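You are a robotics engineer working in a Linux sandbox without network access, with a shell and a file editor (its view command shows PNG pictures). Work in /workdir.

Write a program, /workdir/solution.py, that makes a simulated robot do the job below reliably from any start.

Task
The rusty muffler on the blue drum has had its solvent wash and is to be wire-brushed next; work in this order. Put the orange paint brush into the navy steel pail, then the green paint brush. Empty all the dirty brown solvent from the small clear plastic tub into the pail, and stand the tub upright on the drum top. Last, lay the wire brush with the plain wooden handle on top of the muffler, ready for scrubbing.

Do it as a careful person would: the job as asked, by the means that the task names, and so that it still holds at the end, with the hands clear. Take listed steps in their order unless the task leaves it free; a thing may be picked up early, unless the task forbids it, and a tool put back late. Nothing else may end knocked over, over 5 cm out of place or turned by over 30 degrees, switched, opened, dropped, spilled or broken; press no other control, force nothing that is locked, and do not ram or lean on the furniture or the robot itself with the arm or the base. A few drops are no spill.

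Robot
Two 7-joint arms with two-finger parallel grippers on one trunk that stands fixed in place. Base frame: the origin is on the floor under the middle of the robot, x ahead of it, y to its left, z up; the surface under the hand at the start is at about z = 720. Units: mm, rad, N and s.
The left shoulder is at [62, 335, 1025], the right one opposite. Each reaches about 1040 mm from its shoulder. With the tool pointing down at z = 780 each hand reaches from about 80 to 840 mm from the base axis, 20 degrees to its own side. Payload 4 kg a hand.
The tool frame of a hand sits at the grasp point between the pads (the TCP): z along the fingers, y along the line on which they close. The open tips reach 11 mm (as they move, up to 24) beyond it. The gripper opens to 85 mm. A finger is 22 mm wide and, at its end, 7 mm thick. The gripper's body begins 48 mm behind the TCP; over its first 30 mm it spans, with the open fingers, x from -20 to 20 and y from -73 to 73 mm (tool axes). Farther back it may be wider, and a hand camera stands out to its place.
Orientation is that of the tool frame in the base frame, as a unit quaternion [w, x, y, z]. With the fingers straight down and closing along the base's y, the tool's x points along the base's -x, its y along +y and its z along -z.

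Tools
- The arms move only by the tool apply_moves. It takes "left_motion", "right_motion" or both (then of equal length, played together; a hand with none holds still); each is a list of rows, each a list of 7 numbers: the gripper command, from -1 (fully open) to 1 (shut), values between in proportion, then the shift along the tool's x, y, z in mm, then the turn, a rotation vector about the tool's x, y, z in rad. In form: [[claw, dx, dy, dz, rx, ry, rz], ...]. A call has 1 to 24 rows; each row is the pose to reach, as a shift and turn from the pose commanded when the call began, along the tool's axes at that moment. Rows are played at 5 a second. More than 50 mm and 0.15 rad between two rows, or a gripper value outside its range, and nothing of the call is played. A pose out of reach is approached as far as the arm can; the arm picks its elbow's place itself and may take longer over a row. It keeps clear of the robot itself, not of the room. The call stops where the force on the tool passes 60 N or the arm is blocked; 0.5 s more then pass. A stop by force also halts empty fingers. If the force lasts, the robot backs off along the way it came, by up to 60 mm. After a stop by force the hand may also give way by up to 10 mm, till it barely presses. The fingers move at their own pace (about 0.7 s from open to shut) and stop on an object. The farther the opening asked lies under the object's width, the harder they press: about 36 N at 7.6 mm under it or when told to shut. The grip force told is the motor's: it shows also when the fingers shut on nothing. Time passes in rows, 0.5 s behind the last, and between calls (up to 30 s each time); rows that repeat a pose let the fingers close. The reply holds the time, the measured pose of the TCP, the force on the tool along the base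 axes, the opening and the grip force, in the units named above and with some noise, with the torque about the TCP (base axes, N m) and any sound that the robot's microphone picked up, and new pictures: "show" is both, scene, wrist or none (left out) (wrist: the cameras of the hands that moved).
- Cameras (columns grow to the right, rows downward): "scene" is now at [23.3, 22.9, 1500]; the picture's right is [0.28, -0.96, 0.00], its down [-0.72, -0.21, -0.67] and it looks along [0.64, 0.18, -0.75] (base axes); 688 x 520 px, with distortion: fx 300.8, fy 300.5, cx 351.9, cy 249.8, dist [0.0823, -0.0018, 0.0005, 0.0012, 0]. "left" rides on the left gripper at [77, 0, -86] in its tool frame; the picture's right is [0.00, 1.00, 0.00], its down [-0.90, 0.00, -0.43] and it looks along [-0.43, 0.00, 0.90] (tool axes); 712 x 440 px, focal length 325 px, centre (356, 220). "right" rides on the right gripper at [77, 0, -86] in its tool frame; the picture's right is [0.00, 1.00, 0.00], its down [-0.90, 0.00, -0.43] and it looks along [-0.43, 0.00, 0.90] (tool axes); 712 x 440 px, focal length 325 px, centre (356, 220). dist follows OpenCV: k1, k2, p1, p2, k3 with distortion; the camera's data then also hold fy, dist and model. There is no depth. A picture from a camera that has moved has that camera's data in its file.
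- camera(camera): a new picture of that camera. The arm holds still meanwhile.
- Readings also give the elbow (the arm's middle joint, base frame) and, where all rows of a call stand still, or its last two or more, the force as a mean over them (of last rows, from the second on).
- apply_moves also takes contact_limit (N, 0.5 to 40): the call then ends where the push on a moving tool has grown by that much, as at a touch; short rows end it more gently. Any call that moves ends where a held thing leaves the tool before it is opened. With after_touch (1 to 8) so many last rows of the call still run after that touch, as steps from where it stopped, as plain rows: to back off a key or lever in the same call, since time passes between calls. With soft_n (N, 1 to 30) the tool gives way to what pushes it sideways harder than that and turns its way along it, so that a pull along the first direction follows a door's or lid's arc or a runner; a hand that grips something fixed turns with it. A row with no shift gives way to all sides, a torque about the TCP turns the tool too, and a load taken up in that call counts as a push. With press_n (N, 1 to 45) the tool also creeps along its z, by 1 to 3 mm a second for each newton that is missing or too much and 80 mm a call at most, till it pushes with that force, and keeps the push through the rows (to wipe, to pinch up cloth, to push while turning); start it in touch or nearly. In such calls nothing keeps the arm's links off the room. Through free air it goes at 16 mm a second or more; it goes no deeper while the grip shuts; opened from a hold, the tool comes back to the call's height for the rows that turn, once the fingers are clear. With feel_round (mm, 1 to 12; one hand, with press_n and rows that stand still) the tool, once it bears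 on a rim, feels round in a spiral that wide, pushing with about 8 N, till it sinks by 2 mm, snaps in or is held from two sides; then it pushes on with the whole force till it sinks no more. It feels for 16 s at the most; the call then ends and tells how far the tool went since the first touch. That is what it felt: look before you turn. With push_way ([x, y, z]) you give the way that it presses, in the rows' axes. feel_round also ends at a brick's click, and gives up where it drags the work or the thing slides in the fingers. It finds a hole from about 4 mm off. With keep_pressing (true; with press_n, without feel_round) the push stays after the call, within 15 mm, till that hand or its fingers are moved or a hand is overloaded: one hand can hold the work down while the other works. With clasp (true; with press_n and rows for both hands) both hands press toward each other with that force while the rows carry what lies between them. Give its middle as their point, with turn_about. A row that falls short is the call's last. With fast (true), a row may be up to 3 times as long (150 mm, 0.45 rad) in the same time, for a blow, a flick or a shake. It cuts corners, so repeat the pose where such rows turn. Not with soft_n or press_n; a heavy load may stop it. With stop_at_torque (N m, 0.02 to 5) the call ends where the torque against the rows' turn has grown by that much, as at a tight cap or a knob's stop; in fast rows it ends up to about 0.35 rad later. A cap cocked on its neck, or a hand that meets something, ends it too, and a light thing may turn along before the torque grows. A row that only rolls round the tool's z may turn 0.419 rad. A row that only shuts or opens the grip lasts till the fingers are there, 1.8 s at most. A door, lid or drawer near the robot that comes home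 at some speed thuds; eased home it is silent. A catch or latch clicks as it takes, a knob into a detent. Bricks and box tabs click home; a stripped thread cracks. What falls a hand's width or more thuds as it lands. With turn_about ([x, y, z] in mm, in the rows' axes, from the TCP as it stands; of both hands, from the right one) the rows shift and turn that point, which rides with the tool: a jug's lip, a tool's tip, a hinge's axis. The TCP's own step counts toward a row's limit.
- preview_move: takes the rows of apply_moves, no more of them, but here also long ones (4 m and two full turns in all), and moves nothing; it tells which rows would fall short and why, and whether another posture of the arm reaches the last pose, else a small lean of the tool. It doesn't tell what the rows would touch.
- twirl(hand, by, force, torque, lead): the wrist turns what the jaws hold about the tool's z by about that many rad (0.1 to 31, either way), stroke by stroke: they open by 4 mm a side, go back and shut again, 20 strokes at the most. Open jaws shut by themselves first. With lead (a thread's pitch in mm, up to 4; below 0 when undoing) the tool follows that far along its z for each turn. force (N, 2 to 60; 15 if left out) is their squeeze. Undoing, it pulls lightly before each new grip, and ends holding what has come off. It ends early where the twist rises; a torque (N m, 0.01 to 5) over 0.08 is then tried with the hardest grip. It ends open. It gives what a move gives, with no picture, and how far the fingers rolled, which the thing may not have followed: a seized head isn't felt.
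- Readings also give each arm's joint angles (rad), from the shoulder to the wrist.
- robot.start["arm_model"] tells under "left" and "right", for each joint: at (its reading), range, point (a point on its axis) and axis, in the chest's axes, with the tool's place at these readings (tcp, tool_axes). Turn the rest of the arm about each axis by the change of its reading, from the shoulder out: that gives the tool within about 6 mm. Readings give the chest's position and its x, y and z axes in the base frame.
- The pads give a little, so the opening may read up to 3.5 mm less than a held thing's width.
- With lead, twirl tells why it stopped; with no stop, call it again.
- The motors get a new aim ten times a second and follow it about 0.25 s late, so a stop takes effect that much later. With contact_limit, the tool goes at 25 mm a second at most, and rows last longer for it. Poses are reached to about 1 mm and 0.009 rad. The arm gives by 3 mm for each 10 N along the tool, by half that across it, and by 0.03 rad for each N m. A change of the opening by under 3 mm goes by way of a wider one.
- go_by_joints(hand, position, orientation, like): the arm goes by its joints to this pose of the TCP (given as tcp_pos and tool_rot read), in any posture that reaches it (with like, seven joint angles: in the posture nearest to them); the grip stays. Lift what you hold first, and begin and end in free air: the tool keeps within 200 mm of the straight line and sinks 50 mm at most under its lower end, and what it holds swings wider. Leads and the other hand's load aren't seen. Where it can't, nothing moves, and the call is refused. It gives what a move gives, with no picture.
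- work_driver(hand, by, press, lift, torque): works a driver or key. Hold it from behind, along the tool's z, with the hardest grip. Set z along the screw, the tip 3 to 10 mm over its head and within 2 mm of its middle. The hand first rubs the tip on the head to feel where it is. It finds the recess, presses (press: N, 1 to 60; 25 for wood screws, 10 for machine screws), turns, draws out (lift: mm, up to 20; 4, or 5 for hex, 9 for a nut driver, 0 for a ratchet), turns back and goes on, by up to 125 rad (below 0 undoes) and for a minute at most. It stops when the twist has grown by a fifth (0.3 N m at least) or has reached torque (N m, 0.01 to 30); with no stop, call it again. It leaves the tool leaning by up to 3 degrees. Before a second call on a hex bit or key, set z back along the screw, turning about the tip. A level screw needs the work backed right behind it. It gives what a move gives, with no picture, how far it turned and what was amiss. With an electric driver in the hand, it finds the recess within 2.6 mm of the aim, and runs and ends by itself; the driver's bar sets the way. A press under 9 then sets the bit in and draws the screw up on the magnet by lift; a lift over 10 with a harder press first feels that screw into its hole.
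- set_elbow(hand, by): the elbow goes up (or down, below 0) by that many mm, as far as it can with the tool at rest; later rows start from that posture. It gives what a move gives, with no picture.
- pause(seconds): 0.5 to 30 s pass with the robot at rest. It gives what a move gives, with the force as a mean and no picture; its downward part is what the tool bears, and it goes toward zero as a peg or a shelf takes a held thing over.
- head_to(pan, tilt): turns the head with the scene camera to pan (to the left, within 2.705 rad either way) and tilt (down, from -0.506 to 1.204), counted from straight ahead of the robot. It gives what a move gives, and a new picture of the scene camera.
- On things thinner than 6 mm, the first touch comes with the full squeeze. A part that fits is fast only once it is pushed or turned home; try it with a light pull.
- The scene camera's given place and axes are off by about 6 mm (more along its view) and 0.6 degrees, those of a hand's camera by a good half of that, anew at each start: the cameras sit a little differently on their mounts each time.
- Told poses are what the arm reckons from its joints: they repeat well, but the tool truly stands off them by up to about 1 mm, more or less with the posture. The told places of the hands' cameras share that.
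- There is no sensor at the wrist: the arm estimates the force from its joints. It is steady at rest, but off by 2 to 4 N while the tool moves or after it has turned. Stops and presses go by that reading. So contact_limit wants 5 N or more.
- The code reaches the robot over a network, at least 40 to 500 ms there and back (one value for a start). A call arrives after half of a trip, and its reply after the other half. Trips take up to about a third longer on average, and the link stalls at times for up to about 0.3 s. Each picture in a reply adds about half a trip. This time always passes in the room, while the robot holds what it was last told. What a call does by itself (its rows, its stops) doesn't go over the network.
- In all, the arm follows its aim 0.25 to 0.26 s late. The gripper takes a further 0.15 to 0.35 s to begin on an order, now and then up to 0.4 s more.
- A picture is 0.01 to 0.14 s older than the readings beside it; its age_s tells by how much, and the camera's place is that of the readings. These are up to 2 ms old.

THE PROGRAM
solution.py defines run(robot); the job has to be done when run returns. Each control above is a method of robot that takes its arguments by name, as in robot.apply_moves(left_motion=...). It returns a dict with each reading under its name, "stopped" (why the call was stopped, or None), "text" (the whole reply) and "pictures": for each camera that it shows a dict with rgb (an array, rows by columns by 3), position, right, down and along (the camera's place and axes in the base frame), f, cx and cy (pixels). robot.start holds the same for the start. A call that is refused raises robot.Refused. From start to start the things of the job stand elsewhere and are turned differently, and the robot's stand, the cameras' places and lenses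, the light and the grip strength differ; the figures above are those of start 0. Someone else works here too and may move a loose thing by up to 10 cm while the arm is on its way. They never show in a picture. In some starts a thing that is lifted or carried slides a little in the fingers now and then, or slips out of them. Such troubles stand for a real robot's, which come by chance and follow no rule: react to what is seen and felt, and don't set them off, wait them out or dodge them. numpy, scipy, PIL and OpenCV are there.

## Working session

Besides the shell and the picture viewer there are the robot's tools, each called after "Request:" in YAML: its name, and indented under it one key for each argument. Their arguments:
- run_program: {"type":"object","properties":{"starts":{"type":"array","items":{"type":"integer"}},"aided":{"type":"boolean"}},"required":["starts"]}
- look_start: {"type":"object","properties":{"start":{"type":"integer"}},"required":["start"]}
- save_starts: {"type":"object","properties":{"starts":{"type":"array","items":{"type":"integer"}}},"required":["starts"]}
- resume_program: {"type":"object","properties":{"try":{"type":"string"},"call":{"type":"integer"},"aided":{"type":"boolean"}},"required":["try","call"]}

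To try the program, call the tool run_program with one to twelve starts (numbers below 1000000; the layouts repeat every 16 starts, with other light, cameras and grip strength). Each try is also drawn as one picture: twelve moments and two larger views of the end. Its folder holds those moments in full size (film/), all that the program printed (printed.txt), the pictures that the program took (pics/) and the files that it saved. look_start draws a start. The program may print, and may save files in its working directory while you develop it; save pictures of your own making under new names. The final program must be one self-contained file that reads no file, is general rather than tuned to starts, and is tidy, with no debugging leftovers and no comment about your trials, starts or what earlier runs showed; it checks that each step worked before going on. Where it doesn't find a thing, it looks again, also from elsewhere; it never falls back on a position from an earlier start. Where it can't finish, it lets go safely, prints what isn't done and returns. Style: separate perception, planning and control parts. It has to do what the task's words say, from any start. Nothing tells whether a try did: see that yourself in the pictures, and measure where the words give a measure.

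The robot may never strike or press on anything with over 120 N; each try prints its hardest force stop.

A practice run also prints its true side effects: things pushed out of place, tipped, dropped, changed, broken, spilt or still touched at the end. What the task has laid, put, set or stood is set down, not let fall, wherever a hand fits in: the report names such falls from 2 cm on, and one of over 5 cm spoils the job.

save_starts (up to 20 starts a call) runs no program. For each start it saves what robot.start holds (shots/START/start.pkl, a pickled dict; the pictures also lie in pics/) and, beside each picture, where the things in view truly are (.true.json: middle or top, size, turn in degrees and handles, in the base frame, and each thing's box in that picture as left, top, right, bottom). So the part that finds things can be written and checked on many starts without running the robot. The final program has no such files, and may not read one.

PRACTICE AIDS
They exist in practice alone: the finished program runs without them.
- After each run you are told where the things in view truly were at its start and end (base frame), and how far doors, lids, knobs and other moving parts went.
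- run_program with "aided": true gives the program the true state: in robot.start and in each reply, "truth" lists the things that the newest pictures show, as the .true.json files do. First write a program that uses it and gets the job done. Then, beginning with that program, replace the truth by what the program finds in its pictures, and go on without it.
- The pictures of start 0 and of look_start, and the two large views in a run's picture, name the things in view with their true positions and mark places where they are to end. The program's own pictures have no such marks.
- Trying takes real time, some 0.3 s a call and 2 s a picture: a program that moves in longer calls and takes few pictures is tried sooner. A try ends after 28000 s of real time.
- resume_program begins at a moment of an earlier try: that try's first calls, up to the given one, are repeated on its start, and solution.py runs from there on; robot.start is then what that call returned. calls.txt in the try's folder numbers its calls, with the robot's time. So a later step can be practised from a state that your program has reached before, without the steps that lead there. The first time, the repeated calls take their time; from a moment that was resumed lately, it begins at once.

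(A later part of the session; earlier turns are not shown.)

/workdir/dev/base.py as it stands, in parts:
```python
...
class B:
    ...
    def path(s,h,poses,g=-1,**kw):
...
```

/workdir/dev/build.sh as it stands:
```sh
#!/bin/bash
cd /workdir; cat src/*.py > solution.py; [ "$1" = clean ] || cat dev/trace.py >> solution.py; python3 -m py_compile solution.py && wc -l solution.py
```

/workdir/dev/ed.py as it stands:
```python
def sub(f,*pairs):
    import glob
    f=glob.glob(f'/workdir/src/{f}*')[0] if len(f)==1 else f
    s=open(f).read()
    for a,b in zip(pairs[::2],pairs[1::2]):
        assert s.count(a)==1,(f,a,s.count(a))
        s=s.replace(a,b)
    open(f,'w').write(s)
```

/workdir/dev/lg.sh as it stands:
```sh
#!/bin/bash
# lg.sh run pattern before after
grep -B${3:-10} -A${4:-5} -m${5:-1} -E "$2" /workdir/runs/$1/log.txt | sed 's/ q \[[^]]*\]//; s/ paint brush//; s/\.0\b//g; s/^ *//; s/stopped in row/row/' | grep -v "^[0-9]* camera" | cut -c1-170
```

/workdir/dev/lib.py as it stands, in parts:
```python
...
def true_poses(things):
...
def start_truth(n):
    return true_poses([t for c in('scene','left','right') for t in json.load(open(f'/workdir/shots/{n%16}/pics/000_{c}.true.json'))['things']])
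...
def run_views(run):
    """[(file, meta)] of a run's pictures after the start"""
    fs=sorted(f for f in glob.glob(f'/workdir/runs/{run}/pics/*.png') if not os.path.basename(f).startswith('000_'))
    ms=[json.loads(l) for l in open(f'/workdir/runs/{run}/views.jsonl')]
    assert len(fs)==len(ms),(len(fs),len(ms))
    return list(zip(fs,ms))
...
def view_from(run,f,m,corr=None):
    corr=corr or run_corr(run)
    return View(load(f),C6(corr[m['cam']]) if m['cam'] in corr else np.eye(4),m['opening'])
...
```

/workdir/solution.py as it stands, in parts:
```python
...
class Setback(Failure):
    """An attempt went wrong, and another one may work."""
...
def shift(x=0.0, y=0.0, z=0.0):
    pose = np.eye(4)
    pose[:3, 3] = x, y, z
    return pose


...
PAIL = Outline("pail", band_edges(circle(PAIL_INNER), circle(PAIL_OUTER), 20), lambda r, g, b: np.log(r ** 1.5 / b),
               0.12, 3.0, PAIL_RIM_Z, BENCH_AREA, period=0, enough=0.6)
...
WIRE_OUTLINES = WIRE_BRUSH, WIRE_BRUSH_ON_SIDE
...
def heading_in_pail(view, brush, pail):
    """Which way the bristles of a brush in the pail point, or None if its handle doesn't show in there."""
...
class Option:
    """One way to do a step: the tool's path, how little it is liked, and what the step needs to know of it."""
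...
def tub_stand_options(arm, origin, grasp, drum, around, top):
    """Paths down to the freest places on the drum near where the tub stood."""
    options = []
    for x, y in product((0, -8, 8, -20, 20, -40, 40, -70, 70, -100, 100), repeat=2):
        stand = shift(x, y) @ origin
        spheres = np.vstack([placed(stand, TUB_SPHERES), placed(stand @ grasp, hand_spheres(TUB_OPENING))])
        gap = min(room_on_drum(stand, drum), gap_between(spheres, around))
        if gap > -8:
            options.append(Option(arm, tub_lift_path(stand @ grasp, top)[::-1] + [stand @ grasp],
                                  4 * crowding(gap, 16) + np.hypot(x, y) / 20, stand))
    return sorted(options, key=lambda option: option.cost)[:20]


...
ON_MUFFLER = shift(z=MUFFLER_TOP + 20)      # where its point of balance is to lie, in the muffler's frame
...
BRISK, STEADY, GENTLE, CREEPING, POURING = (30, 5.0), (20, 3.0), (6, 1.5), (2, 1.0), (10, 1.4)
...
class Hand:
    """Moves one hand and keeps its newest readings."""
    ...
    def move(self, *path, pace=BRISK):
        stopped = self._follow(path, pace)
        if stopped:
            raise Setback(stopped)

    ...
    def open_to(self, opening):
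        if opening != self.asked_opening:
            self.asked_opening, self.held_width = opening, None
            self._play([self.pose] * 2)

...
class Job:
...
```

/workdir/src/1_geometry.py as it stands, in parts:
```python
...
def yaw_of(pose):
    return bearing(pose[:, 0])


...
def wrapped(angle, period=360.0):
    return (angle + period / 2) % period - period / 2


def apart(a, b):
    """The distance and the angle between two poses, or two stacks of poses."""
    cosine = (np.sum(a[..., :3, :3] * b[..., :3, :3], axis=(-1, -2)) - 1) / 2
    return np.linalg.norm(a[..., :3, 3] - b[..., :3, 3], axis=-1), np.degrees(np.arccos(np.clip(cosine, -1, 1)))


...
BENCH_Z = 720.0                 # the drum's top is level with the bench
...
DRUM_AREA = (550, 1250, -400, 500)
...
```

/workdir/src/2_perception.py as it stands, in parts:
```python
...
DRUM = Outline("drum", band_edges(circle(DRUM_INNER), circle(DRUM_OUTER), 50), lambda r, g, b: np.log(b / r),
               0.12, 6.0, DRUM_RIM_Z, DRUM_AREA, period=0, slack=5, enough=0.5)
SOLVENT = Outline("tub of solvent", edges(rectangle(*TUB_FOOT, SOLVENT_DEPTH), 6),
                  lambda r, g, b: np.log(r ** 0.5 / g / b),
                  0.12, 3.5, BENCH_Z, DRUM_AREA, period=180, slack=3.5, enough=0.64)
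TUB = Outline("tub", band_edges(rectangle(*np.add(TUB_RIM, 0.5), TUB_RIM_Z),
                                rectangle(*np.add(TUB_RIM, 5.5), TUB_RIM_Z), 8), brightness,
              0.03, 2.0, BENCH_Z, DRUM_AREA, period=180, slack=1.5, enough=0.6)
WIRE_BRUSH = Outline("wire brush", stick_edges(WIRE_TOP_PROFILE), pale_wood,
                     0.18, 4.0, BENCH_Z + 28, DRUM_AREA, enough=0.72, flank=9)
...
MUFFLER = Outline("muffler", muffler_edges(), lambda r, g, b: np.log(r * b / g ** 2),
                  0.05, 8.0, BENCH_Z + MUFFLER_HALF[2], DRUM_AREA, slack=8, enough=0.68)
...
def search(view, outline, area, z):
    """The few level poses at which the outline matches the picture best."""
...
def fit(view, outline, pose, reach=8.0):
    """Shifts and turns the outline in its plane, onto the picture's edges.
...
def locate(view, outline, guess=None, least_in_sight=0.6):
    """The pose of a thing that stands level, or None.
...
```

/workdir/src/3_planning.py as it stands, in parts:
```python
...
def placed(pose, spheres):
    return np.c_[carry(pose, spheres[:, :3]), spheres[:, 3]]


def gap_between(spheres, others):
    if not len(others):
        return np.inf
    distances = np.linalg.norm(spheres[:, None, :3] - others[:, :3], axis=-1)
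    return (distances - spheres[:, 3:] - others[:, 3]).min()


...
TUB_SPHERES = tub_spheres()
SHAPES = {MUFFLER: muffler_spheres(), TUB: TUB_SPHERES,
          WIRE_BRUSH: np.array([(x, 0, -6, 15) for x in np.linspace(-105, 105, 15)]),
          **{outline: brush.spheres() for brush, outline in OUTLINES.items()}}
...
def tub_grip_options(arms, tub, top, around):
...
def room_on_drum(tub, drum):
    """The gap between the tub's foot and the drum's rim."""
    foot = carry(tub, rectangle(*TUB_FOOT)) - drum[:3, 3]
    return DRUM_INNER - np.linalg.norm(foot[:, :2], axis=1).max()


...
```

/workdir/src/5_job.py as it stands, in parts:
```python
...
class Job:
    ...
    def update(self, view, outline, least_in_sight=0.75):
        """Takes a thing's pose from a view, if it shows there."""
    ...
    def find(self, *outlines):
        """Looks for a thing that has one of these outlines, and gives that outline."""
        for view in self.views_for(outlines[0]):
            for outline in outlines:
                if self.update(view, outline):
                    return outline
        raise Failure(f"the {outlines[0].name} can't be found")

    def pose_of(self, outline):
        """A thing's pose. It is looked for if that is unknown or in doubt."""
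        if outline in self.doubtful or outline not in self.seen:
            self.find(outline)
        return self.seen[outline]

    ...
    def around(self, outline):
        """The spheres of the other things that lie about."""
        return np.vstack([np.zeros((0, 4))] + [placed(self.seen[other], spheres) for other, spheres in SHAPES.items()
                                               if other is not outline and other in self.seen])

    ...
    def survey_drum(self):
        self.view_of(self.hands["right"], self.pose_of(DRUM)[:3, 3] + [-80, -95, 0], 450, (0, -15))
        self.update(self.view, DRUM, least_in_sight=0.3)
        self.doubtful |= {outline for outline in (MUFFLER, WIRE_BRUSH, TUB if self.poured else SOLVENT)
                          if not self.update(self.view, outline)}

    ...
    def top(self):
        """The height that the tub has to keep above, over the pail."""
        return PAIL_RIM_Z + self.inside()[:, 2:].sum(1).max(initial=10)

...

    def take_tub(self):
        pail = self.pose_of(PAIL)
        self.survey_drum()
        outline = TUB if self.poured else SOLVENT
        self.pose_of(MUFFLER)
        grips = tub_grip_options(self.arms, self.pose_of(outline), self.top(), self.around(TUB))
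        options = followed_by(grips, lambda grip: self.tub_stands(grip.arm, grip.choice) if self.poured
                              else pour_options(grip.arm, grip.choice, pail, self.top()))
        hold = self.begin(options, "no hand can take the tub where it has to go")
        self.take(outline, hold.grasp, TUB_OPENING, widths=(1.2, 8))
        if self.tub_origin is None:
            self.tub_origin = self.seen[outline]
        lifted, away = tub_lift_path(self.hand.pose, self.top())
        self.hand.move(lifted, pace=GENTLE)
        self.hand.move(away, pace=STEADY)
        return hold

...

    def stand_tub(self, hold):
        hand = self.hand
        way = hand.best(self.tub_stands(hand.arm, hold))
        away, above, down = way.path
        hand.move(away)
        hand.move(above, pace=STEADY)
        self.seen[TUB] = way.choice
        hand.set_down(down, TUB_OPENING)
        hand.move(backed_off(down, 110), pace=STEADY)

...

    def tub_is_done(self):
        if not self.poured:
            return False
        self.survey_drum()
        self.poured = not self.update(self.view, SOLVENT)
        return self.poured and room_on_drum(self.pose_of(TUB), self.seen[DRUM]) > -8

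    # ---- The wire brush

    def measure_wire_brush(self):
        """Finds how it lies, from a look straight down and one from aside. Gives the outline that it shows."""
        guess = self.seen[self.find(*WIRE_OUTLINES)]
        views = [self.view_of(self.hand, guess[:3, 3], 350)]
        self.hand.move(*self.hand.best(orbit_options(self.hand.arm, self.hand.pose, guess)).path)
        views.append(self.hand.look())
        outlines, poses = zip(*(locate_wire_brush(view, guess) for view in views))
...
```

```bash
cd /workdir && for n in 3 4 8; do dev/lg.sh 012_start$n "on purpose" 1 0 | head -1; done; dev/lg.sh 012_start8 "on purpose" 0 200 | grep -E "wire|F[0-9]|cheapest [0-9]{3}" | sed 's/ [0-9.]*s$//; s/(right hand.*//; s/wooden wire brush//; s/wire brush//; s/> locate//' | uniq | cut -c1-90 | tail -32; echo; dev/lg.sh 012_start6 "fell short" 0 12 | grep -v "^>" | sed 's/wooden wire brush//' | cut -c1-70
```

```text
T wooden wire brush [708, -75, 798] 63 78 [779, 818]   in hand [-31, -28, -14]
T wooden wire brush [736, -76, 738] 62 0 [720, 756]   in hand [-67, -65, 28]
T wooden wire brush [628, -122, 733] 102 90 [718, 749] 
  None 0.09/1.00
 toppled  None 0.11/0.93
  None 0.06/0.72
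  None
 toppled  None 0.08/0.75
 toppled  None
  None 0.17/1.00
  None
 toppled  None 0.10/1.00
 toppled  [616.9 -124 735 yaw 102.4 slope -0] 0.79/1.00
> cheapest 112 right cost 0.00+0.01 end [569.4 -85.2 981.9 yaw -39.2 slope -15]
  None 0.37/1.00
 toppled  [617.8 -123 735 yaw 102 slope -0] 0.96/1.00
  None 0.47/1.00
 toppled  [618.8 -122.9 735 yaw 101.6 slope -0] 0.90/1.00
> cheapest 3925 left cost 0.95+0.11 end [897.7 72.2 813.9 yaw -38 slope -45]
 toppled  [616.6 -124.2 737.2 yaw 101.8 slope -1] 0.91/1.00
 toppled  [615.7 -120.7 737.3 yaw 101.9 slope -1] 0.75/0.76
67 160.5 L F13 [613.4, -109.2, 770] op 56.6 f [-0.2, 0, -1.3] 
68 163.9 L F13 [615.4, -119.1, 748] op 56.6 f [-0.5, 0.4, 1.1] 
T  [626, -123, 733] 101 90 [718, 749]   in hand [-6, -10, 15]
 toppled  [613.4 -121.3 737.3 yaw 100.8 slope -1] 0.61/0.63
T  [617, -127, 733] 103 90 [718, 749]   in hand [-5, 0, 16]
T  [903, 69, 852] 143 90 [838, 867]   in hand [-5, 0, 16]
T  [903, 69, 853] 143 90 [838, 868]   in hand [-4, 0, 16]
76 180.6 L F18 [894.2, 70, 833.6] op 35.5 f [0.3, -1, -1.5] 
T  [901, 65, 819] 142 90 [804, 833]   in hand [-4, -1, 16]
77 183.9 L F18 [892, 68.3, 814.2] op 35.5 f [-0.8, 0.5, 1.1] STOP row 13 (left hand): the 
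T  [898, 64, 799] 140 90 [784, 815]   in hand [-6, -1, 16]
  None 0.17/0.88
 toppled  [891.8 55.5 803.5 yaw -39.3 slope -0] 0.77/1.00

!! SETBACK the right arm fell short
41 104 R M19 [745.1, -141.1, 782.6] op 24.8 f [1.7, -0.9, -1.2] 
T  [760, -111, 764] 63 1 [745, 783]   in hand [11, 0, 37]
42 107.2 R F13 [744, -139.7, 757.8] op 24.8 f [-0.3, -0.3, -0.2] 
T  [758, -110, 739] 63 1 [720, 758]   in hand [10, -1, 37]
43 108.9 R M2 [744, -139.7, 757.9] op 56.8 f [-0.5, -1.2, -0.5] 
T  [758, -110, 738] 63 0 [720, 756]   in hand [9, -1, 37]
44 110.5 R M5 [736.5, -155.4, 774.7] op 56.8 f [0.2, 1.4, -0.9] 
45 113 R M9 [735.7, -155.7, 1029.9] op 56.8 f [-1.3, -0.9, -1.5] 
46 121.5 R J [743.8, 101.8, 1030] op 56.8 f [-1.5, 0.5, -0.9] 
47 122.6 R M2 [744.4, 101.3, 973.3] op 56.8 f [-2.5, -0.4, -0.1] 
```

```bash
cd /workdir && dev/build.sh
```

```text
1480 solution.py
```

Request:
run_program:
  starts: [13,14,15,16,17,18,19,20,21,22,23,24]
  aided: true

```text
start 13: the program ran to its end; ended at 592 s after 236 calls; force stops 0; side effects: none; picture: runs/013_start13/film.png
truly, at the start (base frame, mm): orange paint brush middle [500.0, -14.0, 726.0], turned -90.0 degrees; navy steel pail middle [361.0, 271.0, 795.0], turned 72.0 degrees; green paint brush middle [415.0, -37.0, 726.0], turned 108.0 degrees; clear plastic tub middle [876.0, -114.0, 749.0], turned -89.0 degrees; wooden wire brush middle [707.0, -110.0, 738.0], turned 62.0 degrees; rusty muffler middle [869.0, 136.0, 767.0], turned -66.0 degrees
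truly, at the end (base frame, mm): orange paint brush middle [357.0, 269.0, 752.0], turned -43.0 degrees; navy steel pail middle [361.0, 271.0, 795.0], turned 72.0 degrees; green paint brush middle [363.0, 275.0, 804.0], turned -120.0 degrees; clear plastic tub middle [884.0, -95.0, 749.0], turned -89.0 degrees; wooden wire brush middle [707.0, -110.0, 738.0], turned 62.0 degrees; rusty muffler middle [869.0, 136.0, 767.0], turned -66.0 degrees
Trying again: the green paint brush isn't where it was.
Trying again: the result doesn't show.
Trying again: no hand can take the tub where it has to go.
Trying again: no hand can take the tub where it has to go.
Trying again: no hand can take the tub where it has to go.
Trying again: no hand can take the tub where it has to go.
Trying again: no hand can take the tub where it has to go.
Trying again: the tub of solvent isn't where it was.
Trying again: the tub of solvent isn't where it was.
Stopped: the tub of solvent isn't where it was. Not done: empty the tub into the pail and stand it on the drum; lay the wire brush on the muffler.

start 14: the program ran to its end; ended at 591 s after 232 calls; force stops 0; side effects: none; picture: runs/013_start14/film.png
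truly, at the start (base frame, mm): orange paint brush middle [487.0, -87.0, 726.0], turned -80.0 degrees; navy steel pail middle [377.0, 314.0, 795.0], turned -117.0 degrees; green paint brush middle [320.0, 6.0, 726.0], turned 75.0 degrees; clear plastic tub middle [876.0, -114.0, 749.0], turned -89.0 degrees; wooden wire brush middle [707.0, -110.0, 738.0], turned 62.0 degrees; rusty muffler middle [869.0, 136.0, 767.0], turned -66.0 degrees
truly, at the end (base frame, mm): orange paint brush middle [376.0, 313.0, 753.0], turned -60.0 degrees; navy steel pail middle [377.0, 314.0, 795.0], turned -117.0 degrees; green paint brush middle [372.0, 311.0, 804.0], turned 16.0 degrees; clear plastic tub middle [882.0, -93.0, 749.0], turned -89.0 degrees; wooden wire brush middle [707.0, -110.0, 738.0], turned 62.0 degrees; rusty muffler middle [869.0, 136.0, 767.0], turned -66.0 degrees
Trying again: the orange paint brush isn't where it was.
Trying again: the result doesn't show.
Trying again: the tub of solvent isn't where it was.
Trying again: the tub of solvent isn't where it was.
Trying again: the tub of solvent isn't where it was.
Trying again: the tub of solvent isn't where it was.
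Trying again: the tub of solvent isn't where it was.
Trying again: the tub of solvent isn't where it was.
Trying again: the tub of solvent isn't where it was.
Stopped: the tub of solvent isn't where it was. Not done: empty the tub into the pail and stand it on the drum; lay the wire brush on the muffler.

start 15: the program ran to its end; ended at 471 s after 196 calls; force stops 0; side effects: none; picture: runs/013_start15/film.png
truly, at the start (base frame, mm): orange paint brush middle [447.0, -41.0, 726.0], turned -81.0 degrees; navy steel pail middle [400.0, 259.0, 795.0], turned -87.0 degrees; green paint brush middle [335.0, -53.0, 726.0], turned -83.0 degrees; clear plastic tub middle [876.0, -114.0, 749.0], turned -89.0 degrees; wooden wire brush middle [707.0, -110.0, 738.0], turned 62.0 degrees; rusty muffler middle [869.0, 136.0, 767.0], turned -66.0 degrees
truly, at the end (base frame, mm): orange paint brush middle [402.0, 260.0, 752.0], turned -62.0 degrees; navy steel pail middle [400.0, 256.0, 795.0], turned -87.0 degrees; green paint brush middle [403.0, 262.0, 804.0], turned -135.0 degrees; clear plastic tub middle [883.0, -91.0, 749.0], turned -89.0 degrees; wooden wire brush middle [707.0, -110.0, 738.0], turned 62.0 degrees; rusty muffler middle [869.0, 136.0, 767.0], turned -66.0 degrees
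Trying again: the result doesn't show.
Trying again: the tub of solvent isn't where it was.
Trying again: the tub of solvent isn't where it was.
Trying again: the tub of solvent isn't where it was.
Trying again: no hand can take the tub where it has to go.
Trying again: the tub of solvent isn't where it was.
Trying again: the tub of solvent isn't where it was.
Trying again: the tub of solvent isn't where it was.
Stopped: the tub of solvent isn't where it was. Not done: empty the tub into the pail and stand it on the drum; lay the wire brush on the muffler.

start 16: the program ran to its end; ended at 314 s after 141 calls; force stops 0; side effects: none; picture: runs/013_start16/film.png
truly, at the start (base frame, mm): orange paint brush middle [550.0, -14.0, 726.0], turned -90.0 degrees; navy steel pail middle [411.0, 376.0, 795.0], turned -142.0 degrees; green paint brush middle [414.0, -25.0, 726.0], turned -126.0 degrees; clear plastic tub middle [926.0, -115.0, 749.0], turned -89.0 degrees; wooden wire brush middle [757.0, -110.0, 738.0], turned 62.0 degrees; rusty muffler middle [919.0, 136.0, 767.0], turned -66.0 degrees
truly, at the end (base frame, mm): orange paint brush middle [414.0, 377.0, 753.0], turned -62.0 degrees; navy steel pail middle [412.0, 375.0, 795.0], turned -142.0 degrees; green paint brush middle [406.0, 376.0, 804.0], turned -1.0 degrees; clear plastic tub middle [947.0, -105.0, 749.0], turned -89.0 degrees; wooden wire brush middle [898.0, 71.0, 804.0], turned 42.0 degrees; rusty muffler middle [919.0, 136.0, 767.0], turned -66.0 degrees; dirty old bolt middle [908.0, 338.0, 727.0], turned -70.0 degrees; dirty old bolt middle [938.0, 367.0, 727.0], turned -8.0 degrees
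Done.

start 17: the program ran to its end; ended at 358 s after 139 calls; force stops 0; side effects: none; picture: runs/013_start17/film.png
truly, at the start (base frame, mm): orange paint brush middle [473.0, -37.0, 726.0], turned -82.0 degrees; navy steel pail middle [347.0, 379.0, 795.0], turned 13.0 degrees; green paint brush middle [400.0, -22.0, 726.0], turned -90.0 degrees; clear plastic tub middle [876.0, -115.0, 749.0], turned -89.0 degrees; wooden wire brush middle [707.0, -110.0, 738.0], turned 62.0 degrees; rusty muffler middle [869.0, 136.0, 767.0], turned -66.0 degrees
truly, at the end (base frame, mm): orange paint brush middle [342.0, 379.0, 753.0], turned -88.0 degrees; navy steel pail middle [347.0, 379.0, 795.0], turned 13.0 degrees; green paint brush middle [342.0, 381.0, 804.0], turned -15.0 degrees; clear plastic tub middle [885.0, -94.0, 749.0], turned -89.0 degrees; wooden wire brush middle [846.0, 76.0, 804.0], turned 32.0 degrees; rusty muffler middle [869.0, 136.0, 767.0], turned -66.0 degrees; dirty old bolt middle [858.0, 338.0, 727.0], turned -70.0 degrees
Done.

start 18: the program crashed; ended at 71 s after 25 calls; force stops 0; side effects: none; picture: runs/013_start18/film.png
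truly, at the start (base frame, mm): orange paint brush middle [507.0, -112.0, 726.0], turned 107.0 degrees; navy steel pail middle [372.0, 306.0, 795.0], turned 171.0 degrees; green paint brush middle [340.0, -88.0, 726.0], turned -81.0 degrees; clear plastic tub middle [876.0, -165.0, 749.0], turned -89.0 degrees; wooden wire brush middle [707.0, -160.0, 738.0], turned 62.0 degrees; rusty muffler middle [869.0, 86.0, 767.0], turned -66.0 degrees
truly, at the end (base frame, mm): orange paint brush middle [507.0, -112.0, 726.0], turned 107.0 degrees; navy steel pail middle [372.0, 306.0, 795.0], turned 171.0 degrees; green paint brush middle [340.0, -88.0, 726.0], turned -81.0 degrees; clear plastic tub middle [876.0, -165.0, 749.0], turned -89.0 degrees; wooden wire brush middle [707.0, -160.0, 738.0], turned 62.0 degrees; rusty muffler middle [869.0, 86.0, 767.0], turned -66.0 degrees; dirty old bolt middle [858.0, 288.0, 727.0], turned -70.0 degrees; dirty old bolt middle [888.0, 317.0, 727.0], turned -8.0 degrees; maroon rag middle [910.0, 624.0, 736.0], its own corners [[888.0, 663.0, 723.0], [810.0, 540.0, 725.0], [1018.0, 523.0, 696.0], [938.0, 750.0, 725.0]], 39% lying open
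Traceback (most recent call last):
  File "solution.py", line 1479, in run
    try: _run(_R(robot))
         ~~~~^^^^^^^^^^^
  File "solution.py", line 1416, in run
    job.achieve(*steps[0][1:])
    ~~~~~~~~~~~^^^^^^^^^^^^^^^
  File "solution.py", line 1261, in achieve
    act()
    ~~~^^
  File "solution.py", line 1279, in put_brush
    pail, drum = self.pose_of(PAIL), self.pose_of(DRUM)
                                     ~~~~~~~~~~~~^^^^^^
  File "solution.py", line 1150, in pose_of
    self.find(outline)
    ~~~~~~~~~^^^^^^^^^
  File "solution.py", line 1141, in find
    for view in self.views_for(outlines[0]):
                ~~~~~~~~~~~~~~^^^^^^^^^^^^^
  File "solution.py", line 1137, in views_for
    yield self.view_of(hand, place, *((380, (0, -25, 25)) if count % 2 == 0 else (440, (-45, 45, 20))))
          ~~~~~~~~~~~~^^^^^^^^^^^^^^^^^^^^^^^^^^^^^^^^^^^^^^^^^^^^^^^^^^^^^^^^^^^^^^^^^^^^^^^^^^^^^^^^^
  File "solution.py", line 1120, in view_of
    self.begin(view_options(hand.arm, point, distance, yaws), "there is no view of the place")
    ~~~~~~~~~~^^^^^^^^^^^^^^^^^^^^^^^^^^^^^^^^^^^^^^^^^^^^^^^^^^^^^^^^^^^^^^^^^^^^^^^^^^^^^^^^
  File "solution.py", line 1209, in begin
    self.hand.swing(option.path[0], option.joints)
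    ~~~~~~~~~~~~~~~^^^^^^^^^^^^^^^^^^^^^^^^^^^^^^^
  File "solution.py", line 1019, in swing
    self.readings = self.robot.go_by_joints(hand=self.side, position=pose[:3, 3].tolist(),
                    ~~~~~~~~~~~~~~~~~~~~~~~^^^^^^^^^^^^^^^^^^^^^^^^^^^^^^^^^^^^^^^^^^^^^^^
  File "solution.py", line 1447, in f
    v=(t['centre'],t['yaw'],t['tilt'],t['foot_top_z'])
                   ~^^^^^^^
KeyError: 'yaw'

start 19: the program ran to its end; ended at 428 s after 177 calls; force stops 0; side effects: none; picture: runs/013_start19/film.png
truly, at the start (base frame, mm): orange paint brush middle [500.0, 36.0, 726.0], turned -90.0 degrees; navy steel pail middle [412.0, 428.0, 795.0], turned 163.0 degrees; green paint brush middle [348.0, -10.0, 726.0], turned -137.0 degrees; clear plastic tub middle [876.0, -65.0, 749.0], turned -89.0 degrees; wooden wire brush middle [707.0, -60.0, 738.0], turned 62.0 degrees; rusty muffler middle [869.0, 186.0, 767.0], turned -66.0 degrees
truly, at the end (base frame, mm): orange paint brush middle [415.0, 430.0, 752.0], turned -61.0 degrees; navy steel pail middle [414.0, 428.0, 795.0], turned 163.0 degrees; green paint brush middle [409.0, 428.0, 804.0], turned 15.0 degrees; clear plastic tub middle [887.0, -41.0, 749.0], turned -89.0 degrees; wooden wire brush middle [849.0, 126.0, 803.0], turned 32.0 degrees; rusty muffler middle [869.0, 186.0, 767.0], turned -66.0 degrees; dirty old bolt middle [858.0, 388.0, 727.0], turned -70.0 degrees
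Trying again: the orange paint brush isn't where it was.
Trying again: it slipped out of the fingers.
Done.

start 20: the program ran to its end; ended at 461 s after 191 calls; force stops 0; side effects: none; picture: runs/013_start20/film.png
truly, at the start (base frame, mm): orange paint brush middle [476.0, 82.0, 726.0], turned -93.0 degrees; navy steel pail middle [376.0, 344.0, 795.0], turned 104.0 degrees; green paint brush middle [352.0, -29.0, 726.0], turned -104.0 degrees; clear plastic tub middle [876.0, -65.0, 749.0], turned -89.0 degrees; wooden wire brush middle [707.0, -60.0, 738.0], turned 62.0 degrees; rusty muffler middle [869.0, 186.0, 767.0], turned -66.0 degrees
truly, at the end (base frame, mm): orange paint brush middle [374.0, 345.0, 753.0], turned 45.0 degrees; navy steel pail middle [376.0, 344.0, 795.0], turned 104.0 degrees; green paint brush middle [371.0, 347.0, 804.0], turned -29.0 degrees; clear plastic tub middle [884.0, -43.0, 749.0], turned -89.0 degrees; wooden wire brush middle [853.0, 114.0, 804.0], turned 53.0 degrees; rusty muffler middle [869.0, 186.0, 767.0], turned -66.0 degrees; dirty old bolt middle [858.0, 388.0, 727.0], turned -70.0 degrees
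Trying again: it slipped out of the fingers.
Trying again: the fingers met something at the green paint brush.
Trying again: it slipped out of the fingers.
Done.

start 21: the program ran to its end; ended at 372 s after 144 calls; force stops 0; side effects: none; picture: runs/013_start21/film.png
truly, at the start (base frame, mm): orange paint brush middle [517.0, -15.0, 726.0], turned -107.0 degrees; navy steel pail middle [466.0, 328.0, 795.0], turned -33.0 degrees; green paint brush middle [416.0, -83.0, 726.0], turned -99.0 degrees; clear plastic tub middle [926.0, -114.0, 749.0], turned -89.0 degrees; wooden wire brush middle [757.0, -110.0, 738.0], turned 62.0 degrees; rusty muffler middle [919.0, 136.0, 767.0], turned -66.0 degrees
truly, at the end (base frame, mm): orange paint brush middle [467.0, 330.0, 751.0], turned -77.0 degrees; navy steel pail middle [466.0, 328.0, 795.0], turned -33.0 degrees; green paint brush middle [470.0, 331.0, 804.0], turned -149.0 degrees; clear plastic tub middle [947.0, -104.0, 749.0], turned -88.0 degrees; wooden wire brush middle [900.0, 73.0, 804.0], turned 42.0 degrees; rusty muffler middle [919.0, 136.0, 767.0], turned -66.0 degrees
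Done.

start 22: the program ran to its end; ended at 336 s after 144 calls; force stops 0; side effects: none; picture: runs/013_start22/film.png
truly, at the start (base frame, mm): orange paint brush middle [550.0, 67.0, 726.0], turned 78.0 degrees; navy steel pail middle [435.0, 330.0, 795.0], turned -118.0 degrees; green paint brush middle [453.0, -78.0, 726.0], turned -86.0 degrees; clear plastic tub middle [926.0, -115.0, 749.0], turned -89.0 degrees; wooden wire brush middle [757.0, -110.0, 738.0], turned 62.0 degrees; rusty muffler middle [919.0, 136.0, 767.0], turned -66.0 degrees
truly, at the end (base frame, mm): orange paint brush middle [431.0, 331.0, 753.0], turned 72.0 degrees; navy steel pail middle [435.0, 330.0, 795.0], turned -118.0 degrees; green paint brush middle [430.0, 331.0, 804.0], turned -15.0 degrees; clear plastic tub middle [946.0, -106.0, 749.0], turned -89.0 degrees; wooden wire brush middle [901.0, 69.0, 804.0], turned 43.0 degrees; rusty muffler middle [919.0, 136.0, 767.0], turned -66.0 degrees; dirty old bolt middle [908.0, 338.0, 727.0], turned -70.0 degrees; dirty old bolt middle [938.0, 367.0, 727.0], turned -8.0 degrees
Done.

start 23: the program ran to its end; ended at 394 s after 158 calls; force stops 0; side effects: none; picture: runs/013_start23/film.png
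truly, at the start (base frame, mm): orange paint brush middle [312.0, -40.0, 726.0], turned 90.0 degrees; navy steel pail middle [383.0, 301.0, 795.0], turned -80.0 degrees; green paint brush middle [451.0, -60.0, 726.0], turned 70.0 degrees; clear plastic tub middle [876.0, -115.0, 749.0], turned -89.0 degrees; wooden wire brush middle [707.0, -110.0, 738.0], turned 62.0 degrees; rusty muffler middle [869.0, 136.0, 767.0], turned -66.0 degrees
truly, at the end (base frame, mm): orange paint brush middle [382.0, 303.0, 753.0], turned 44.0 degrees; navy steel pail middle [384.0, 301.0, 795.0], turned -80.0 degrees; green paint brush middle [380.0, 304.0, 804.0], turned -45.0 degrees; clear plastic tub middle [884.0, -93.0, 749.0], turned -89.0 degrees; wooden wire brush middle [846.0, 74.0, 804.0], turned 32.0 degrees; rusty muffler middle [869.0, 136.0, 767.0], turned -66.0 degrees; dirty old bolt middle [858.0, 338.0, 727.0], turned -70.0 degrees
Trying again: the orange paint brush isn't where it was.
Done.

start 24: the program ran to its end; ended at 342 s after 144 calls; force stops 0; side effects: none; picture: runs/013_start24/film.png
truly, at the start (base frame, mm): orange paint brush middle [516.0, 45.0, 726.0], turned -94.0 degrees; navy steel pail middle [413.0, 348.0, 795.0], turned -75.0 degrees; green paint brush middle [400.0, -22.0, 726.0], turned -90.0 degrees; clear plastic tub middle [876.0, -115.0, 749.0], turned -89.0 degrees; wooden wire brush middle [707.0, -110.0, 738.0], turned 62.0 degrees; rusty muffler middle [869.0, 136.0, 767.0], turned -66.0 degrees
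truly, at the end (base frame, mm): orange paint brush middle [413.0, 349.0, 753.0], turned -61.0 degrees; navy steel pail middle [413.0, 348.0, 795.0], turned -75.0 degrees; green paint brush middle [409.0, 344.0, 804.0], turned 30.0 degrees; clear plastic tub middle [896.0, -106.0, 749.0], turned -89.0 degrees; wooden wire brush middle [846.0, 74.0, 804.0], turned 33.0 degrees; rusty muffler middle [869.0, 136.0, 767.0], turned -66.0 degrees; dirty old bolt middle [858.0, 338.0, 727.0], turned -70.0 degrees
Done.
```

```bash
cd /workdir && for n in 13 14 15; do grep -E "locate tub of solvent \[" runs/013_start$n/log.txt | sed -n 5,6p | cut -c28-90; done; grep "locate drum" runs/013_start*/log.txt | sed 's/runs.013_start//; s/.log.txt: *> locate drum//; s/733.0 yaw.*\]/]/; s/ [0-9.]*s$//' | awk '{if(c[$1]++<2 || $1==18) printf "%s; ", $0}'; echo; dev/lg.sh 013_start20 "met something" 9 0 | cut -c1-100
```

```text
[965.8 -256.4 720.0 yaw 87.1 slope -0.0] 0.68/1.00 0.2s
[845.7 56.6 720.0 yaw 114.5 slope -0.0] 0.68/1.00 0.2s
[943.2 -259.9 720.0 yaw 91.2 slope -0.0] 0.64/1.00 0.2s
[945.8 -263.9 720.0 yaw 90.7 slope -0.0] 0.64/1.00 0.1s
[968.0 -256.1 720.0 yaw 88.0 slope -0.0] 0.62/1.00 0.2s
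[969.0 -256.1 720.0 yaw 87.6 slope -0.0] 0.69/1.00 0.1s
13 [888.5 95.5 ] 0.61/1.00; 13 [902.2 100.7 ] 0.42/0.57; 14 [882.9 120.3 ] 0.64/1.00; 14 [903.3 99.9 ] 0.48/0.60; 15 [891.8 98.8 ] 0.55/1.00; 15 [904.9 102.1 ] 0.40/0.54; 16 [946.4 104.1 ] 0.67/1.00; 16 [953.7 100.0 ] 0.41/0.56; 17 [888.2 98.5 ] 0.68/1.00; 17 [902.1 100.4 ] 0.43/0.57; 18 None; 18 None; 18 None; 19 [900.5 157.1 ] 0.68/1.00; 19 [903.5 150.9 ] 0.45/0.57; 20 [886.2 156.6 ] 0.62/1.00; 20 [902.8 150.6 ] 0.46/0.59; 21 [951.9 106.8 ] 0.62/1.00; 21 [954.7 102.1 ] 0.41/0.58; 22 [931.6 102.5 ] 0.51/1.00; 22 [954.0 99.3 ] 0.49/0.59; 23 [900.1 102.1 ] 0.58/1.00; 23 [903.8 100.1 ] 0.48/0.60; 24 [913.7 106.5 ] 0.70/1.00; 24 [904.8 99.4 ] 0.44/0.61; 
68 178 L M6 [356.6, 30.2, 857.2] op 85.1 f [-1.1, -0.8, -1.1] 
69 179.5 L M2 [356.6, 30.4, 857.3] op 40 f [-0.2, -0.7, -1.2] 
> locate green [349.4 -18.2 726 yaw -100.3 slope -0] 0.91/0.91 0.1s
71 181.1 L M4 [353.4, 6.7, 791.3] op 40 f [0.2, -0.1, -0.6] 
> locate green [349.7 -19.5 726 yaw -100.1 slope -0] 0.82/0.82 0.1s
73 185.8 L F24 [353.1, -7.3, 757.1] op 40 f [0, 0.5, 0.2] STOP row 20 (left hand): the force on the 
T green [334, 25, 726] -101 0 [720, 732]   in hand [39, -25, 16]
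!! SETBACK the fingers met something at the green
```

```bash
cd /workdir && sed -i "s/                v=(t\['centre'\],t\['yaw'\]/                if 'yaw' not in t: continue\n&/" dev/trace.py && cat > dev/t25.py <<'E'
from lib import *
from dataclasses import replace
from multiprocessing import Pool
TP=[];FP=[]
for run in [os.path.basename(r) for p in('009_*','013_*') for r in sorted(glob.glob('runs/'+p))]:
    n=int(run.split('start')[1]); T=start_truth(n); poured=False; k=0
    if run=='013_start18': continue
    for f,m in run_views(run):
        w=m['where']
        if 'pour' in w: poured=True; continue
        if m['cam']!='right' or 'stand_tub' in w or 'bring' in w: continue
        if not poured and 'take_tub' in w: TP.append((view_from(run,f,m),T[SOLVENT]))
        elif poured and 'view_of' in w:
            k+=1
            if k<=2 or (n in(13,14,15) and k<6): FP.append(view_from(run,f,m))
print(len(TP),len(FP))
def test(a):
    cr,cg,cb,c,d=a
    o=replace(SOLVENT,colour=lambda r,g,b: cr*np.log(r)+cg*np.log(g)+cb*np.log(b),contrast=c,depth=d)
    F=[fit(v,o,p) for v,p in TP]
    tp=[t/i for p,i,t in F if i>.2]; e=[apart(p,q)[0] for (p,i,t),(v,q) in zip(F,TP) if i>.2]
    fp=[max([t/i for p,i,t in (fit(u,o,q) for q in search(u,o,o.area,o.z)) if i>.75]+[0]) for u in FP]
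    return a,np.percentile(tp,(0,5,25,50)).round(2).tolist(),np.percentile(fp,(50,90,100)).round(2).tolist(),np.percentile(e,(50,100)).round(1).tolist()
cv2.setNumThreads(1)
with Pool(2) as P:
    for r in P.map(test,eval(sys.argv[1])): print(*r)
E
time python3 dev/t25.py "[(.5,-1,-1,.12,3.5),(.5,-1,-1,.25,3.5),(.5,-1,-1,.35,3.5),(1,0,-1.3,.1,3.5),(2,-1.5,-1,.1,3.5),(2,-1.5,-1,.15,3.5),(3,-2.5,-.8,.1,5),(1,0,-1.3,.12,6)]"
```

```text
94 55
(0.5, -1, -1, 0.12, 3.5) [0.65, 0.74, 0.9, 0.98] [0.58, 0.68, 0.78] [1.9, 7.7]
(0.5, -1, -1, 0.25, 3.5) [0.68, 0.73, 0.91, 0.98] [0.56, 0.63, 0.77] [1.9, 9.3]
(0.5, -1, -1, 0.35, 3.5) [0.62, 0.71, 0.91, 0.98] [0.51, 0.58, 0.71] [1.9, 9.1]
(1, 0, -1.3, 0.1, 3.5) [0.32, 0.42, 0.67, 0.92] [0.53, 0.62, 0.69] [2.0, 6.9]
(2, -1.5, -1, 0.1, 3.5) [0.54, 0.57, 0.83, 0.93] [0.58, 0.66, 0.75] [1.8, 7.2]
(2, -1.5, -1, 0.15, 3.5) [0.35, 0.58, 0.84, 0.92] [0.54, 0.62, 0.69] [1.8, 7.3]
(3, -2.5, -0.8, 0.1, 5) [0.32, 0.4, 0.61, 0.88] [0.55, 0.69, 0.74] [2.9, 7.0]
(1, 0, -1.3, 0.12, 6) [0.35, 0.42, 0.53, 0.9] [0.48, 0.56, 0.62] [2.6, 8.5]
real	0m42.943s
user	1m20.771s
sys	0m1.537s
```

```bash
cd /workdir && python3 - <<'E'
import sys; sys.path.insert(0,'dev')
from ed import sub
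sub('2','def locate(view, outline, guess=None, least_in_sight=0.6):','def locate(view, outline, guess=None, least_in_sight=0.6, possible=lambda pose: True):',
'''                if in_sight >= least_in_sight and there >= outline.enough * in_sight]''','''                if in_sight >= least_in_sight and there >= outline.enough * in_sight and possible(pose)]''',
'0.12, 3.5, BENCH_Z, DRUM_AREA, period=180, slack=3.5, enough=0.64)','0.28, 3.5, BENCH_Z, DRUM_AREA, period=180, slack=3.5, enough=0.62)',
'period=0, slack=5, enough=0.5)','period=0, slack=5, enough=0.4)')
sub('3','''def tub_stand_options(''','''def tub_fits(tub, drum, muffler):
    """Whether the tub could stand there: on the drum, and beside the muffler."""
    beside = gap_between(placed(tub, TUB_SPHERES), placed(muffler, SHAPES[MUFFLER]))
    return min(room_on_drum(tub, drum), beside) > -20


def tub_stand_options(''')
sub('5','''    def update(self, view, outline, least_in_sight=0.75):
        """Takes a thing's pose from a view, if it shows there."""
        pose = locate(view, outline, self.seen.get(outline), least_in_sight)
        if pose is None and outline in self.seen:
            pose = locate(view, outline, None, 0.75)
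''','''    def update(self, view, outline, least_in_sight=0.7):
        """Takes a thing's pose from a view, if it shows there."""
        def possible(pose):
            return outline not in (SOLVENT, TUB) or tub_fits(pose, self.seen[DRUM], self.seen[MUFFLER])

        pose = locate(view, outline, self.seen.get(outline), 0.4 if outline is DRUM else least_in_sight, possible)
        if pose is None and outline in self.seen:
            pose = locate(view, outline, None, 0.75, possible)
''','''        self.update(self.view, DRUM, least_in_sight=0.3)
        self.doubtful |= {outline for outline in (MUFFLER, WIRE_BRUSH, TUB if self.poured else SOLVENT)
                          if not self.update(self.view, outline)}
''','''        self.update(self.view, DRUM)
        self.update(self.view, WIRE_BRUSH, least_in_sight=0.55)
        self.find(MUFFLER)
        return self.find(SOLVENT, TUB) if self.poured else self.find(SOLVENT)
''','''    def survey_drum(self):
''','''    def survey_drum(self):
        """Looks over the things on the drum, and gives the outline that the tub shows."""
''','''        self.survey_drum()
        outline = TUB if self.poured else SOLVENT
        self.pose_of(MUFFLER)
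        grips = tub_grip_options(self.arms, self.pose_of(outline), self.top(), self.around(TUB))
''','''        outline = self.survey_drum()
        grips = tub_grip_options(self.arms, self.seen[outline], self.top(), self.around(TUB))
''','''        if not self.poured:
            return False
        self.survey_drum()
        self.poured = not self.update(self.view, SOLVENT)
        return self.poured and room_on_drum(self.pose_of(TUB), self.seen[DRUM]) > -8
''','''        self.poured = self.poured and self.survey_drum() is TUB
        return self.poured and room_on_drum(self.seen[TUB], self.seen[DRUM]) > -8
''')
E
cat > dev/t26.py <<'E'
from lib import *
from multiprocessing import Pool
def test(run):
    n=int(run.split('start')[1]); T=start_truth(n); poured=False; out=[]; tub=T[TUB]
    for f,m in run_views(run):
        w=m['where']; tub=true_poses([t for t in m['truth'] or [] if 'yaw' in t]).get(TUB,tub)
        if 'pour' in w: poured=True; continue
        if m['cam']!='right' or 'view_of' not in w or not ('take_tub' in w or 'tub_is_done' in w): continue
        v=view_from(run,f,m)
        for o in (SOLVENT,TUB,MUFFLER):
            true=T[MUFFLER] if o is MUFFLER else tub
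            p,i,t=fit(v,o,true)
            if i>.7: out.append((o.name+(' at true, poured' if poured else ' at true, full'),t/i))
            F=[fit(v,o,q) for q in search(v,o,o.area,o.z)]
            out.append((o.name+' false',max([t/i for p,i,t in F if i>.7 and (o is MUFFLER or tub_fits(p,T[DRUM],T[MUFFLER])) and (apart(p,true)[0]>12 or abs(wrapped(yaw_of(p)-yaw_of(true),o.period))>8)]+[0])))
    return out
cv2.setNumThreads(1)
runs=[os.path.basename(r) for p in sys.argv[1:] for r in sorted(glob.glob('runs/'+p)) if not r.endswith('013_start18')]
with Pool(2) as P: R=sum(P.map(test,runs),[])
for k in sorted({k for k,_ in R}): x=[b for a,b in R if a==k]; print(k,len(x),np.percentile(x,(0,5,50,95,100)).round(2).tolist())
E
python3 dev/t26.py '009_*' '013_*'
```

```text
muffler at true, full 23 [0.81, 0.82, 0.84, 0.94, 0.95]
muffler at true, poured 51 [0.79, 0.81, 0.84, 0.88, 0.9]
muffler false 92 [0.39, 0.44, 0.61, 0.66, 0.68]
tub at true, full 25 [0.71, 0.74, 0.77, 0.86, 0.87]
tub at true, poured 67 [0.64, 0.7, 0.81, 0.89, 0.92]
tub false 92 [0.0, 0.0, 0.0, 0.0, 0.42]
tub of solvent at true, full 25 [0.62, 0.67, 0.76, 0.89, 0.93]
tub of solvent at true, poured 67 [0.05, 0.08, 0.15, 0.43, 0.48]
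tub of solvent false 92 [0.0, 0.0, 0.36, 0.56, 0.57]
```

```bash
cd /workdir && python3 - <<'E'
import sys; sys.path.insert(0,'dev')
from ed import sub
sub('2','period=180, slack=1.5, enough=0.6)','period=180, slack=1.5, enough=0.55)',
'''def locate_wire_brush(''','''def holds_solvent(view, tub):
    _, in_sight, there = fit(view, SOLVENT, tub)
    return there > SOLVENT.enough * in_sight


def locate_wire_brush(''')
sub('5','''                if self.update(view, outline):
                    return outline
''','''                if self.update(view, outline):
                    self.seen.update(dict.fromkeys(outlines, self.seen[outline]))
                    return outline
''','''has one of these outlines, and gives that outline."""''','''has one of these outlines, and gives its pose."""''',
'''                    return outline
''','''                    return self.seen[outline]
''','''        if outline in self.doubtful or outline not in self.seen:
            self.find(outline)
        return self.seen[outline]
''','''        return self.find(outline) if outline in self.doubtful or outline not in self.seen else self.seen[outline]
''','''        return self.find(SOLVENT, TUB) if self.poured else self.find(SOLVENT)
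''','''        self.find(TUB, SOLVENT)
''','''        """Looks over the things on the drum, and gives the outline that the tub shows."""
''','','''        outline = self.survey_drum()
''','''        self.survey_drum()
        outline = TUB if self.poured else SOLVENT
''','''        self.poured = self.poured and self.survey_drum() is TUB
''','''        if self.poured:
            self.survey_drum()
            self.poured = not holds_solvent(self.view, self.seen[TUB])
''','guess = self.seen[self.find(*WIRE_OUTLINES)]','guess = self.find(*WIRE_OUTLINES)',
'''        self.find(MUFFLER)
        aim = self.seen[MUFFLER] @ ON_MUFFLER''','''        aim = self.find(MUFFLER) @ ON_MUFFLER''',
'''        self.find(PAIL)
        heading = heading_in_pail(self.view, brush, self.seen[PAIL])''','''        pail = self.find(PAIL)
        heading = heading_in_pail(self.view, brush, pail)''')
E
cat > dev/only_tub.py <<'E'

# ---- practice: tub only, dropped once full and once empty
_ach=Job.achieve
def _ach2(s,act,done):
    if getattr(act,'__name__','')=='empty_tub': _ach(s,act,done)
Job.achieve=_ach2
_grip=Hand.grip; _sd=Hand.set_down
def _grip2(s,*a):
    _grip(s,*a)
    if not _S.get('dropped'):
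        _S['dropped']=1
        s.move(shift(z=30)@s.pose,pace=GENTLE); s.open_to(14.0)
        raise Setback('dropped on purpose')
def _sd2(s,*a):
    if not _S.get('dropped2'):
        _S['dropped2']=1
        s.move(shift(0,-22,-15)@s.pose,pace=GENTLE); s.open_to(14.0)
        raise Setback('dropped on purpose')
    _sd(s,*a)
Hand.grip=_grip2; Hand.set_down=_sd2
E
dev/build.sh; cat dev/only_tub.py >> solution.py; python3 dev/an.py '013_*' | grep -v "isn't\|no hand" | grep -c SLIDE; grep -h " F[0-9]* .*STOP" runs/013_*/log.txt | awk '{op=$9; k=(op>30)?"open":(op<5)?"tub":(op<18.5)?"orange":(op<22)?"green":"wire"; z=int($7/10)*10; c[k" z"z]++} END{for(k in c) print k,c[k]}' | sort | tr '\n' ';'
```

```text
1492 solution.py
10
open z750 1;tub z760 8;tub z770 2;tub z790 2;wire z820 10;
```

Request:
run_program:
  starts: [13,16,18,19]
  aided: true

```text
start 13: the program ran to its end; ended at 204 s after 72 calls; force stops 0; side effects: none; picture: runs/014_start13/film.png
truly, at the start (base frame, mm): orange paint brush middle [500.0, -14.0, 726.0], turned -90.0 degrees; navy steel pail middle [361.0, 271.0, 795.0], turned 72.0 degrees; green paint brush middle [415.0, -37.0, 726.0], turned 108.0 degrees; clear plastic tub middle [876.0, -114.0, 749.0], turned -89.0 degrees; wooden wire brush middle [707.0, -110.0, 738.0], turned 62.0 degrees; rusty muffler middle [869.0, 136.0, 767.0], turned -66.0 degrees
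truly, at the end (base frame, mm): orange paint brush middle [500.0, -14.0, 726.0], turned -90.0 degrees; navy steel pail middle [361.0, 271.0, 795.0], turned 72.0 degrees; green paint brush middle [415.0, -37.0, 726.0], turned 108.0 degrees; clear plastic tub middle [888.0, -114.0, 749.0], turned -90.0 degrees; wooden wire brush middle [707.0, -110.0, 738.0], turned 62.0 degrees; rusty muffler middle [869.0, 136.0, 767.0], turned -66.0 degrees
Trying again: dropped on purpose.
Done.

start 16: the program ran to its end; ended at 177 s after 77 calls; force stops 0; side effects: none; picture: runs/014_start16/film.png
truly, at the start (base frame, mm): orange paint brush middle [550.0, -14.0, 726.0], turned -90.0 degrees; navy steel pail middle [411.0, 376.0, 795.0], turned -142.0 degrees; green paint brush middle [414.0, -25.0, 726.0], turned -126.0 degrees; clear plastic tub middle [926.0, -115.0, 749.0], turned -89.0 degrees; wooden wire brush middle [757.0, -110.0, 738.0], turned 62.0 degrees; rusty muffler middle [919.0, 136.0, 767.0], turned -66.0 degrees
truly, at the end (base frame, mm): orange paint brush middle [550.0, -14.0, 726.0], turned -90.0 degrees; navy steel pail middle [411.0, 376.0, 795.0], turned -142.0 degrees; green paint brush middle [414.0, -25.0, 726.0], turned -126.0 degrees; clear plastic tub middle [948.0, -125.0, 757.0], turned -88.0 degrees; wooden wire brush middle [757.0, -110.0, 738.0], turned 62.0 degrees; rusty muffler middle [919.0, 136.0, 767.0], turned -66.0 degrees
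Trying again: dropped on purpose.
Done.

start 18: the program ran to its end; ended at 193 s after 73 calls; force stops 0; side effects: none; picture: runs/014_start18/film.png
truly, at the start (base frame, mm): orange paint brush middle [507.0, -112.0, 726.0], turned 107.0 degrees; navy steel pail middle [372.0, 306.0, 795.0], turned 171.0 degrees; green paint brush middle [340.0, -88.0, 726.0], turned -81.0 degrees; clear plastic tub middle [876.0, -165.0, 749.0], turned -89.0 degrees; wooden wire brush middle [707.0, -160.0, 738.0], turned 62.0 degrees; rusty muffler middle [869.0, 86.0, 767.0], turned -66.0 degrees
truly, at the end (base frame, mm): orange paint brush middle [507.0, -112.0, 726.0], turned 107.0 degrees; navy steel pail middle [372.0, 306.0, 795.0], turned 171.0 degrees; green paint brush middle [340.0, -88.0, 726.0], turned -81.0 degrees; clear plastic tub middle [891.0, -165.0, 749.0], turned -90.0 degrees; wooden wire brush middle [707.0, -160.0, 738.0], turned 62.0 degrees; rusty muffler middle [869.0, 86.0, 767.0], turned -66.0 degrees
Trying again: dropped on purpose.
Done.

start 19: the program ran to its end; ended at 196 s after 73 calls; force stops 0; side effects: none; picture: runs/014_start19/film.png
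truly, at the start (base frame, mm): orange paint brush middle [500.0, 36.0, 726.0], turned -90.0 degrees; navy steel pail middle [412.0, 428.0, 795.0], turned 163.0 degrees; green paint brush middle [348.0, -10.0, 726.0], turned -137.0 degrees; clear plastic tub middle [876.0, -65.0, 749.0], turned -89.0 degrees; wooden wire brush middle [707.0, -60.0, 738.0], turned 62.0 degrees; rusty muffler middle [869.0, 186.0, 767.0], turned -66.0 degrees
truly, at the end (base frame, mm): orange paint brush middle [500.0, 36.0, 726.0], turned -90.0 degrees; navy steel pail middle [412.0, 428.0, 795.0], turned 163.0 degrees; green paint brush middle [348.0, -10.0, 726.0], turned -137.0 degrees; clear plastic tub middle [891.0, -66.0, 749.0], turned -89.0 degrees; wooden wire brush middle [707.0, -60.0, 738.0], turned 62.0 degrees; rusty muffler middle [869.0, 186.0, 767.0], turned -66.0 degrees
Trying again: dropped on purpose.
Done.
```

```bash
cd /workdir && python3 - <<'E'
import sys; sys.path.insert(0,'dev')
from ed import sub
sub('5','self.seen[DRUM]) > -8','self.seen[DRUM]) > 2')
sub('3','''        if gap > -8:
            options.append(Option(arm, tub_lift_path''','''        if gap > -8 and room_on_drum(stand, drum) > 7:
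            options.append(Option(arm, tub_lift_path''')
sub('dev/only_tub.py',"if not _S.get('dropped'):","if 0:")
E
dev/build.sh; cat dev/only_tub.py >> solution.py; dev/lg.sh 014_start16 "on purpose" 0 14 2 | grep -E "T clear|locate tub" | tail -2 | cut -c1-90; for n in $(grep -l "79[0-9.]*\] op 2\.[0-9] .*STOP" runs/013_*/log.txt); do grep -A2 "op 2\.[0-9] .*STOP" $n | grep -oE "T clear.*|\[[0-9., -]*\] op [0-9.]*" | tr '\n' ' ' | sed 's/clear plastic tub//g; s/\.0//g'; echo; done
```

```text
1492 solution.py
> locate tub of solvent None 0.08/1.00 0.1s
> locate tub of solvent None 0.2s
[881.1, -143.5, 779.5] op 2.9 T  [882, -92, 749] -89 0 [720, 779]   in hand [-24, -47, 27] [880.5, -144.6, 779] op 31.9 
[881.2, -93.1, 795.2] op 2.9 T  [888, -41, 756] -90 5 [721, 792]   in hand [-31, -47, 34] [881, -93.7, 793.1] op 2.9 T  [887, -41, 754] -89 4 [720, 789]   in hand [-31, -47, 34] [880.9, -93.4, 793] op 31.9 
```

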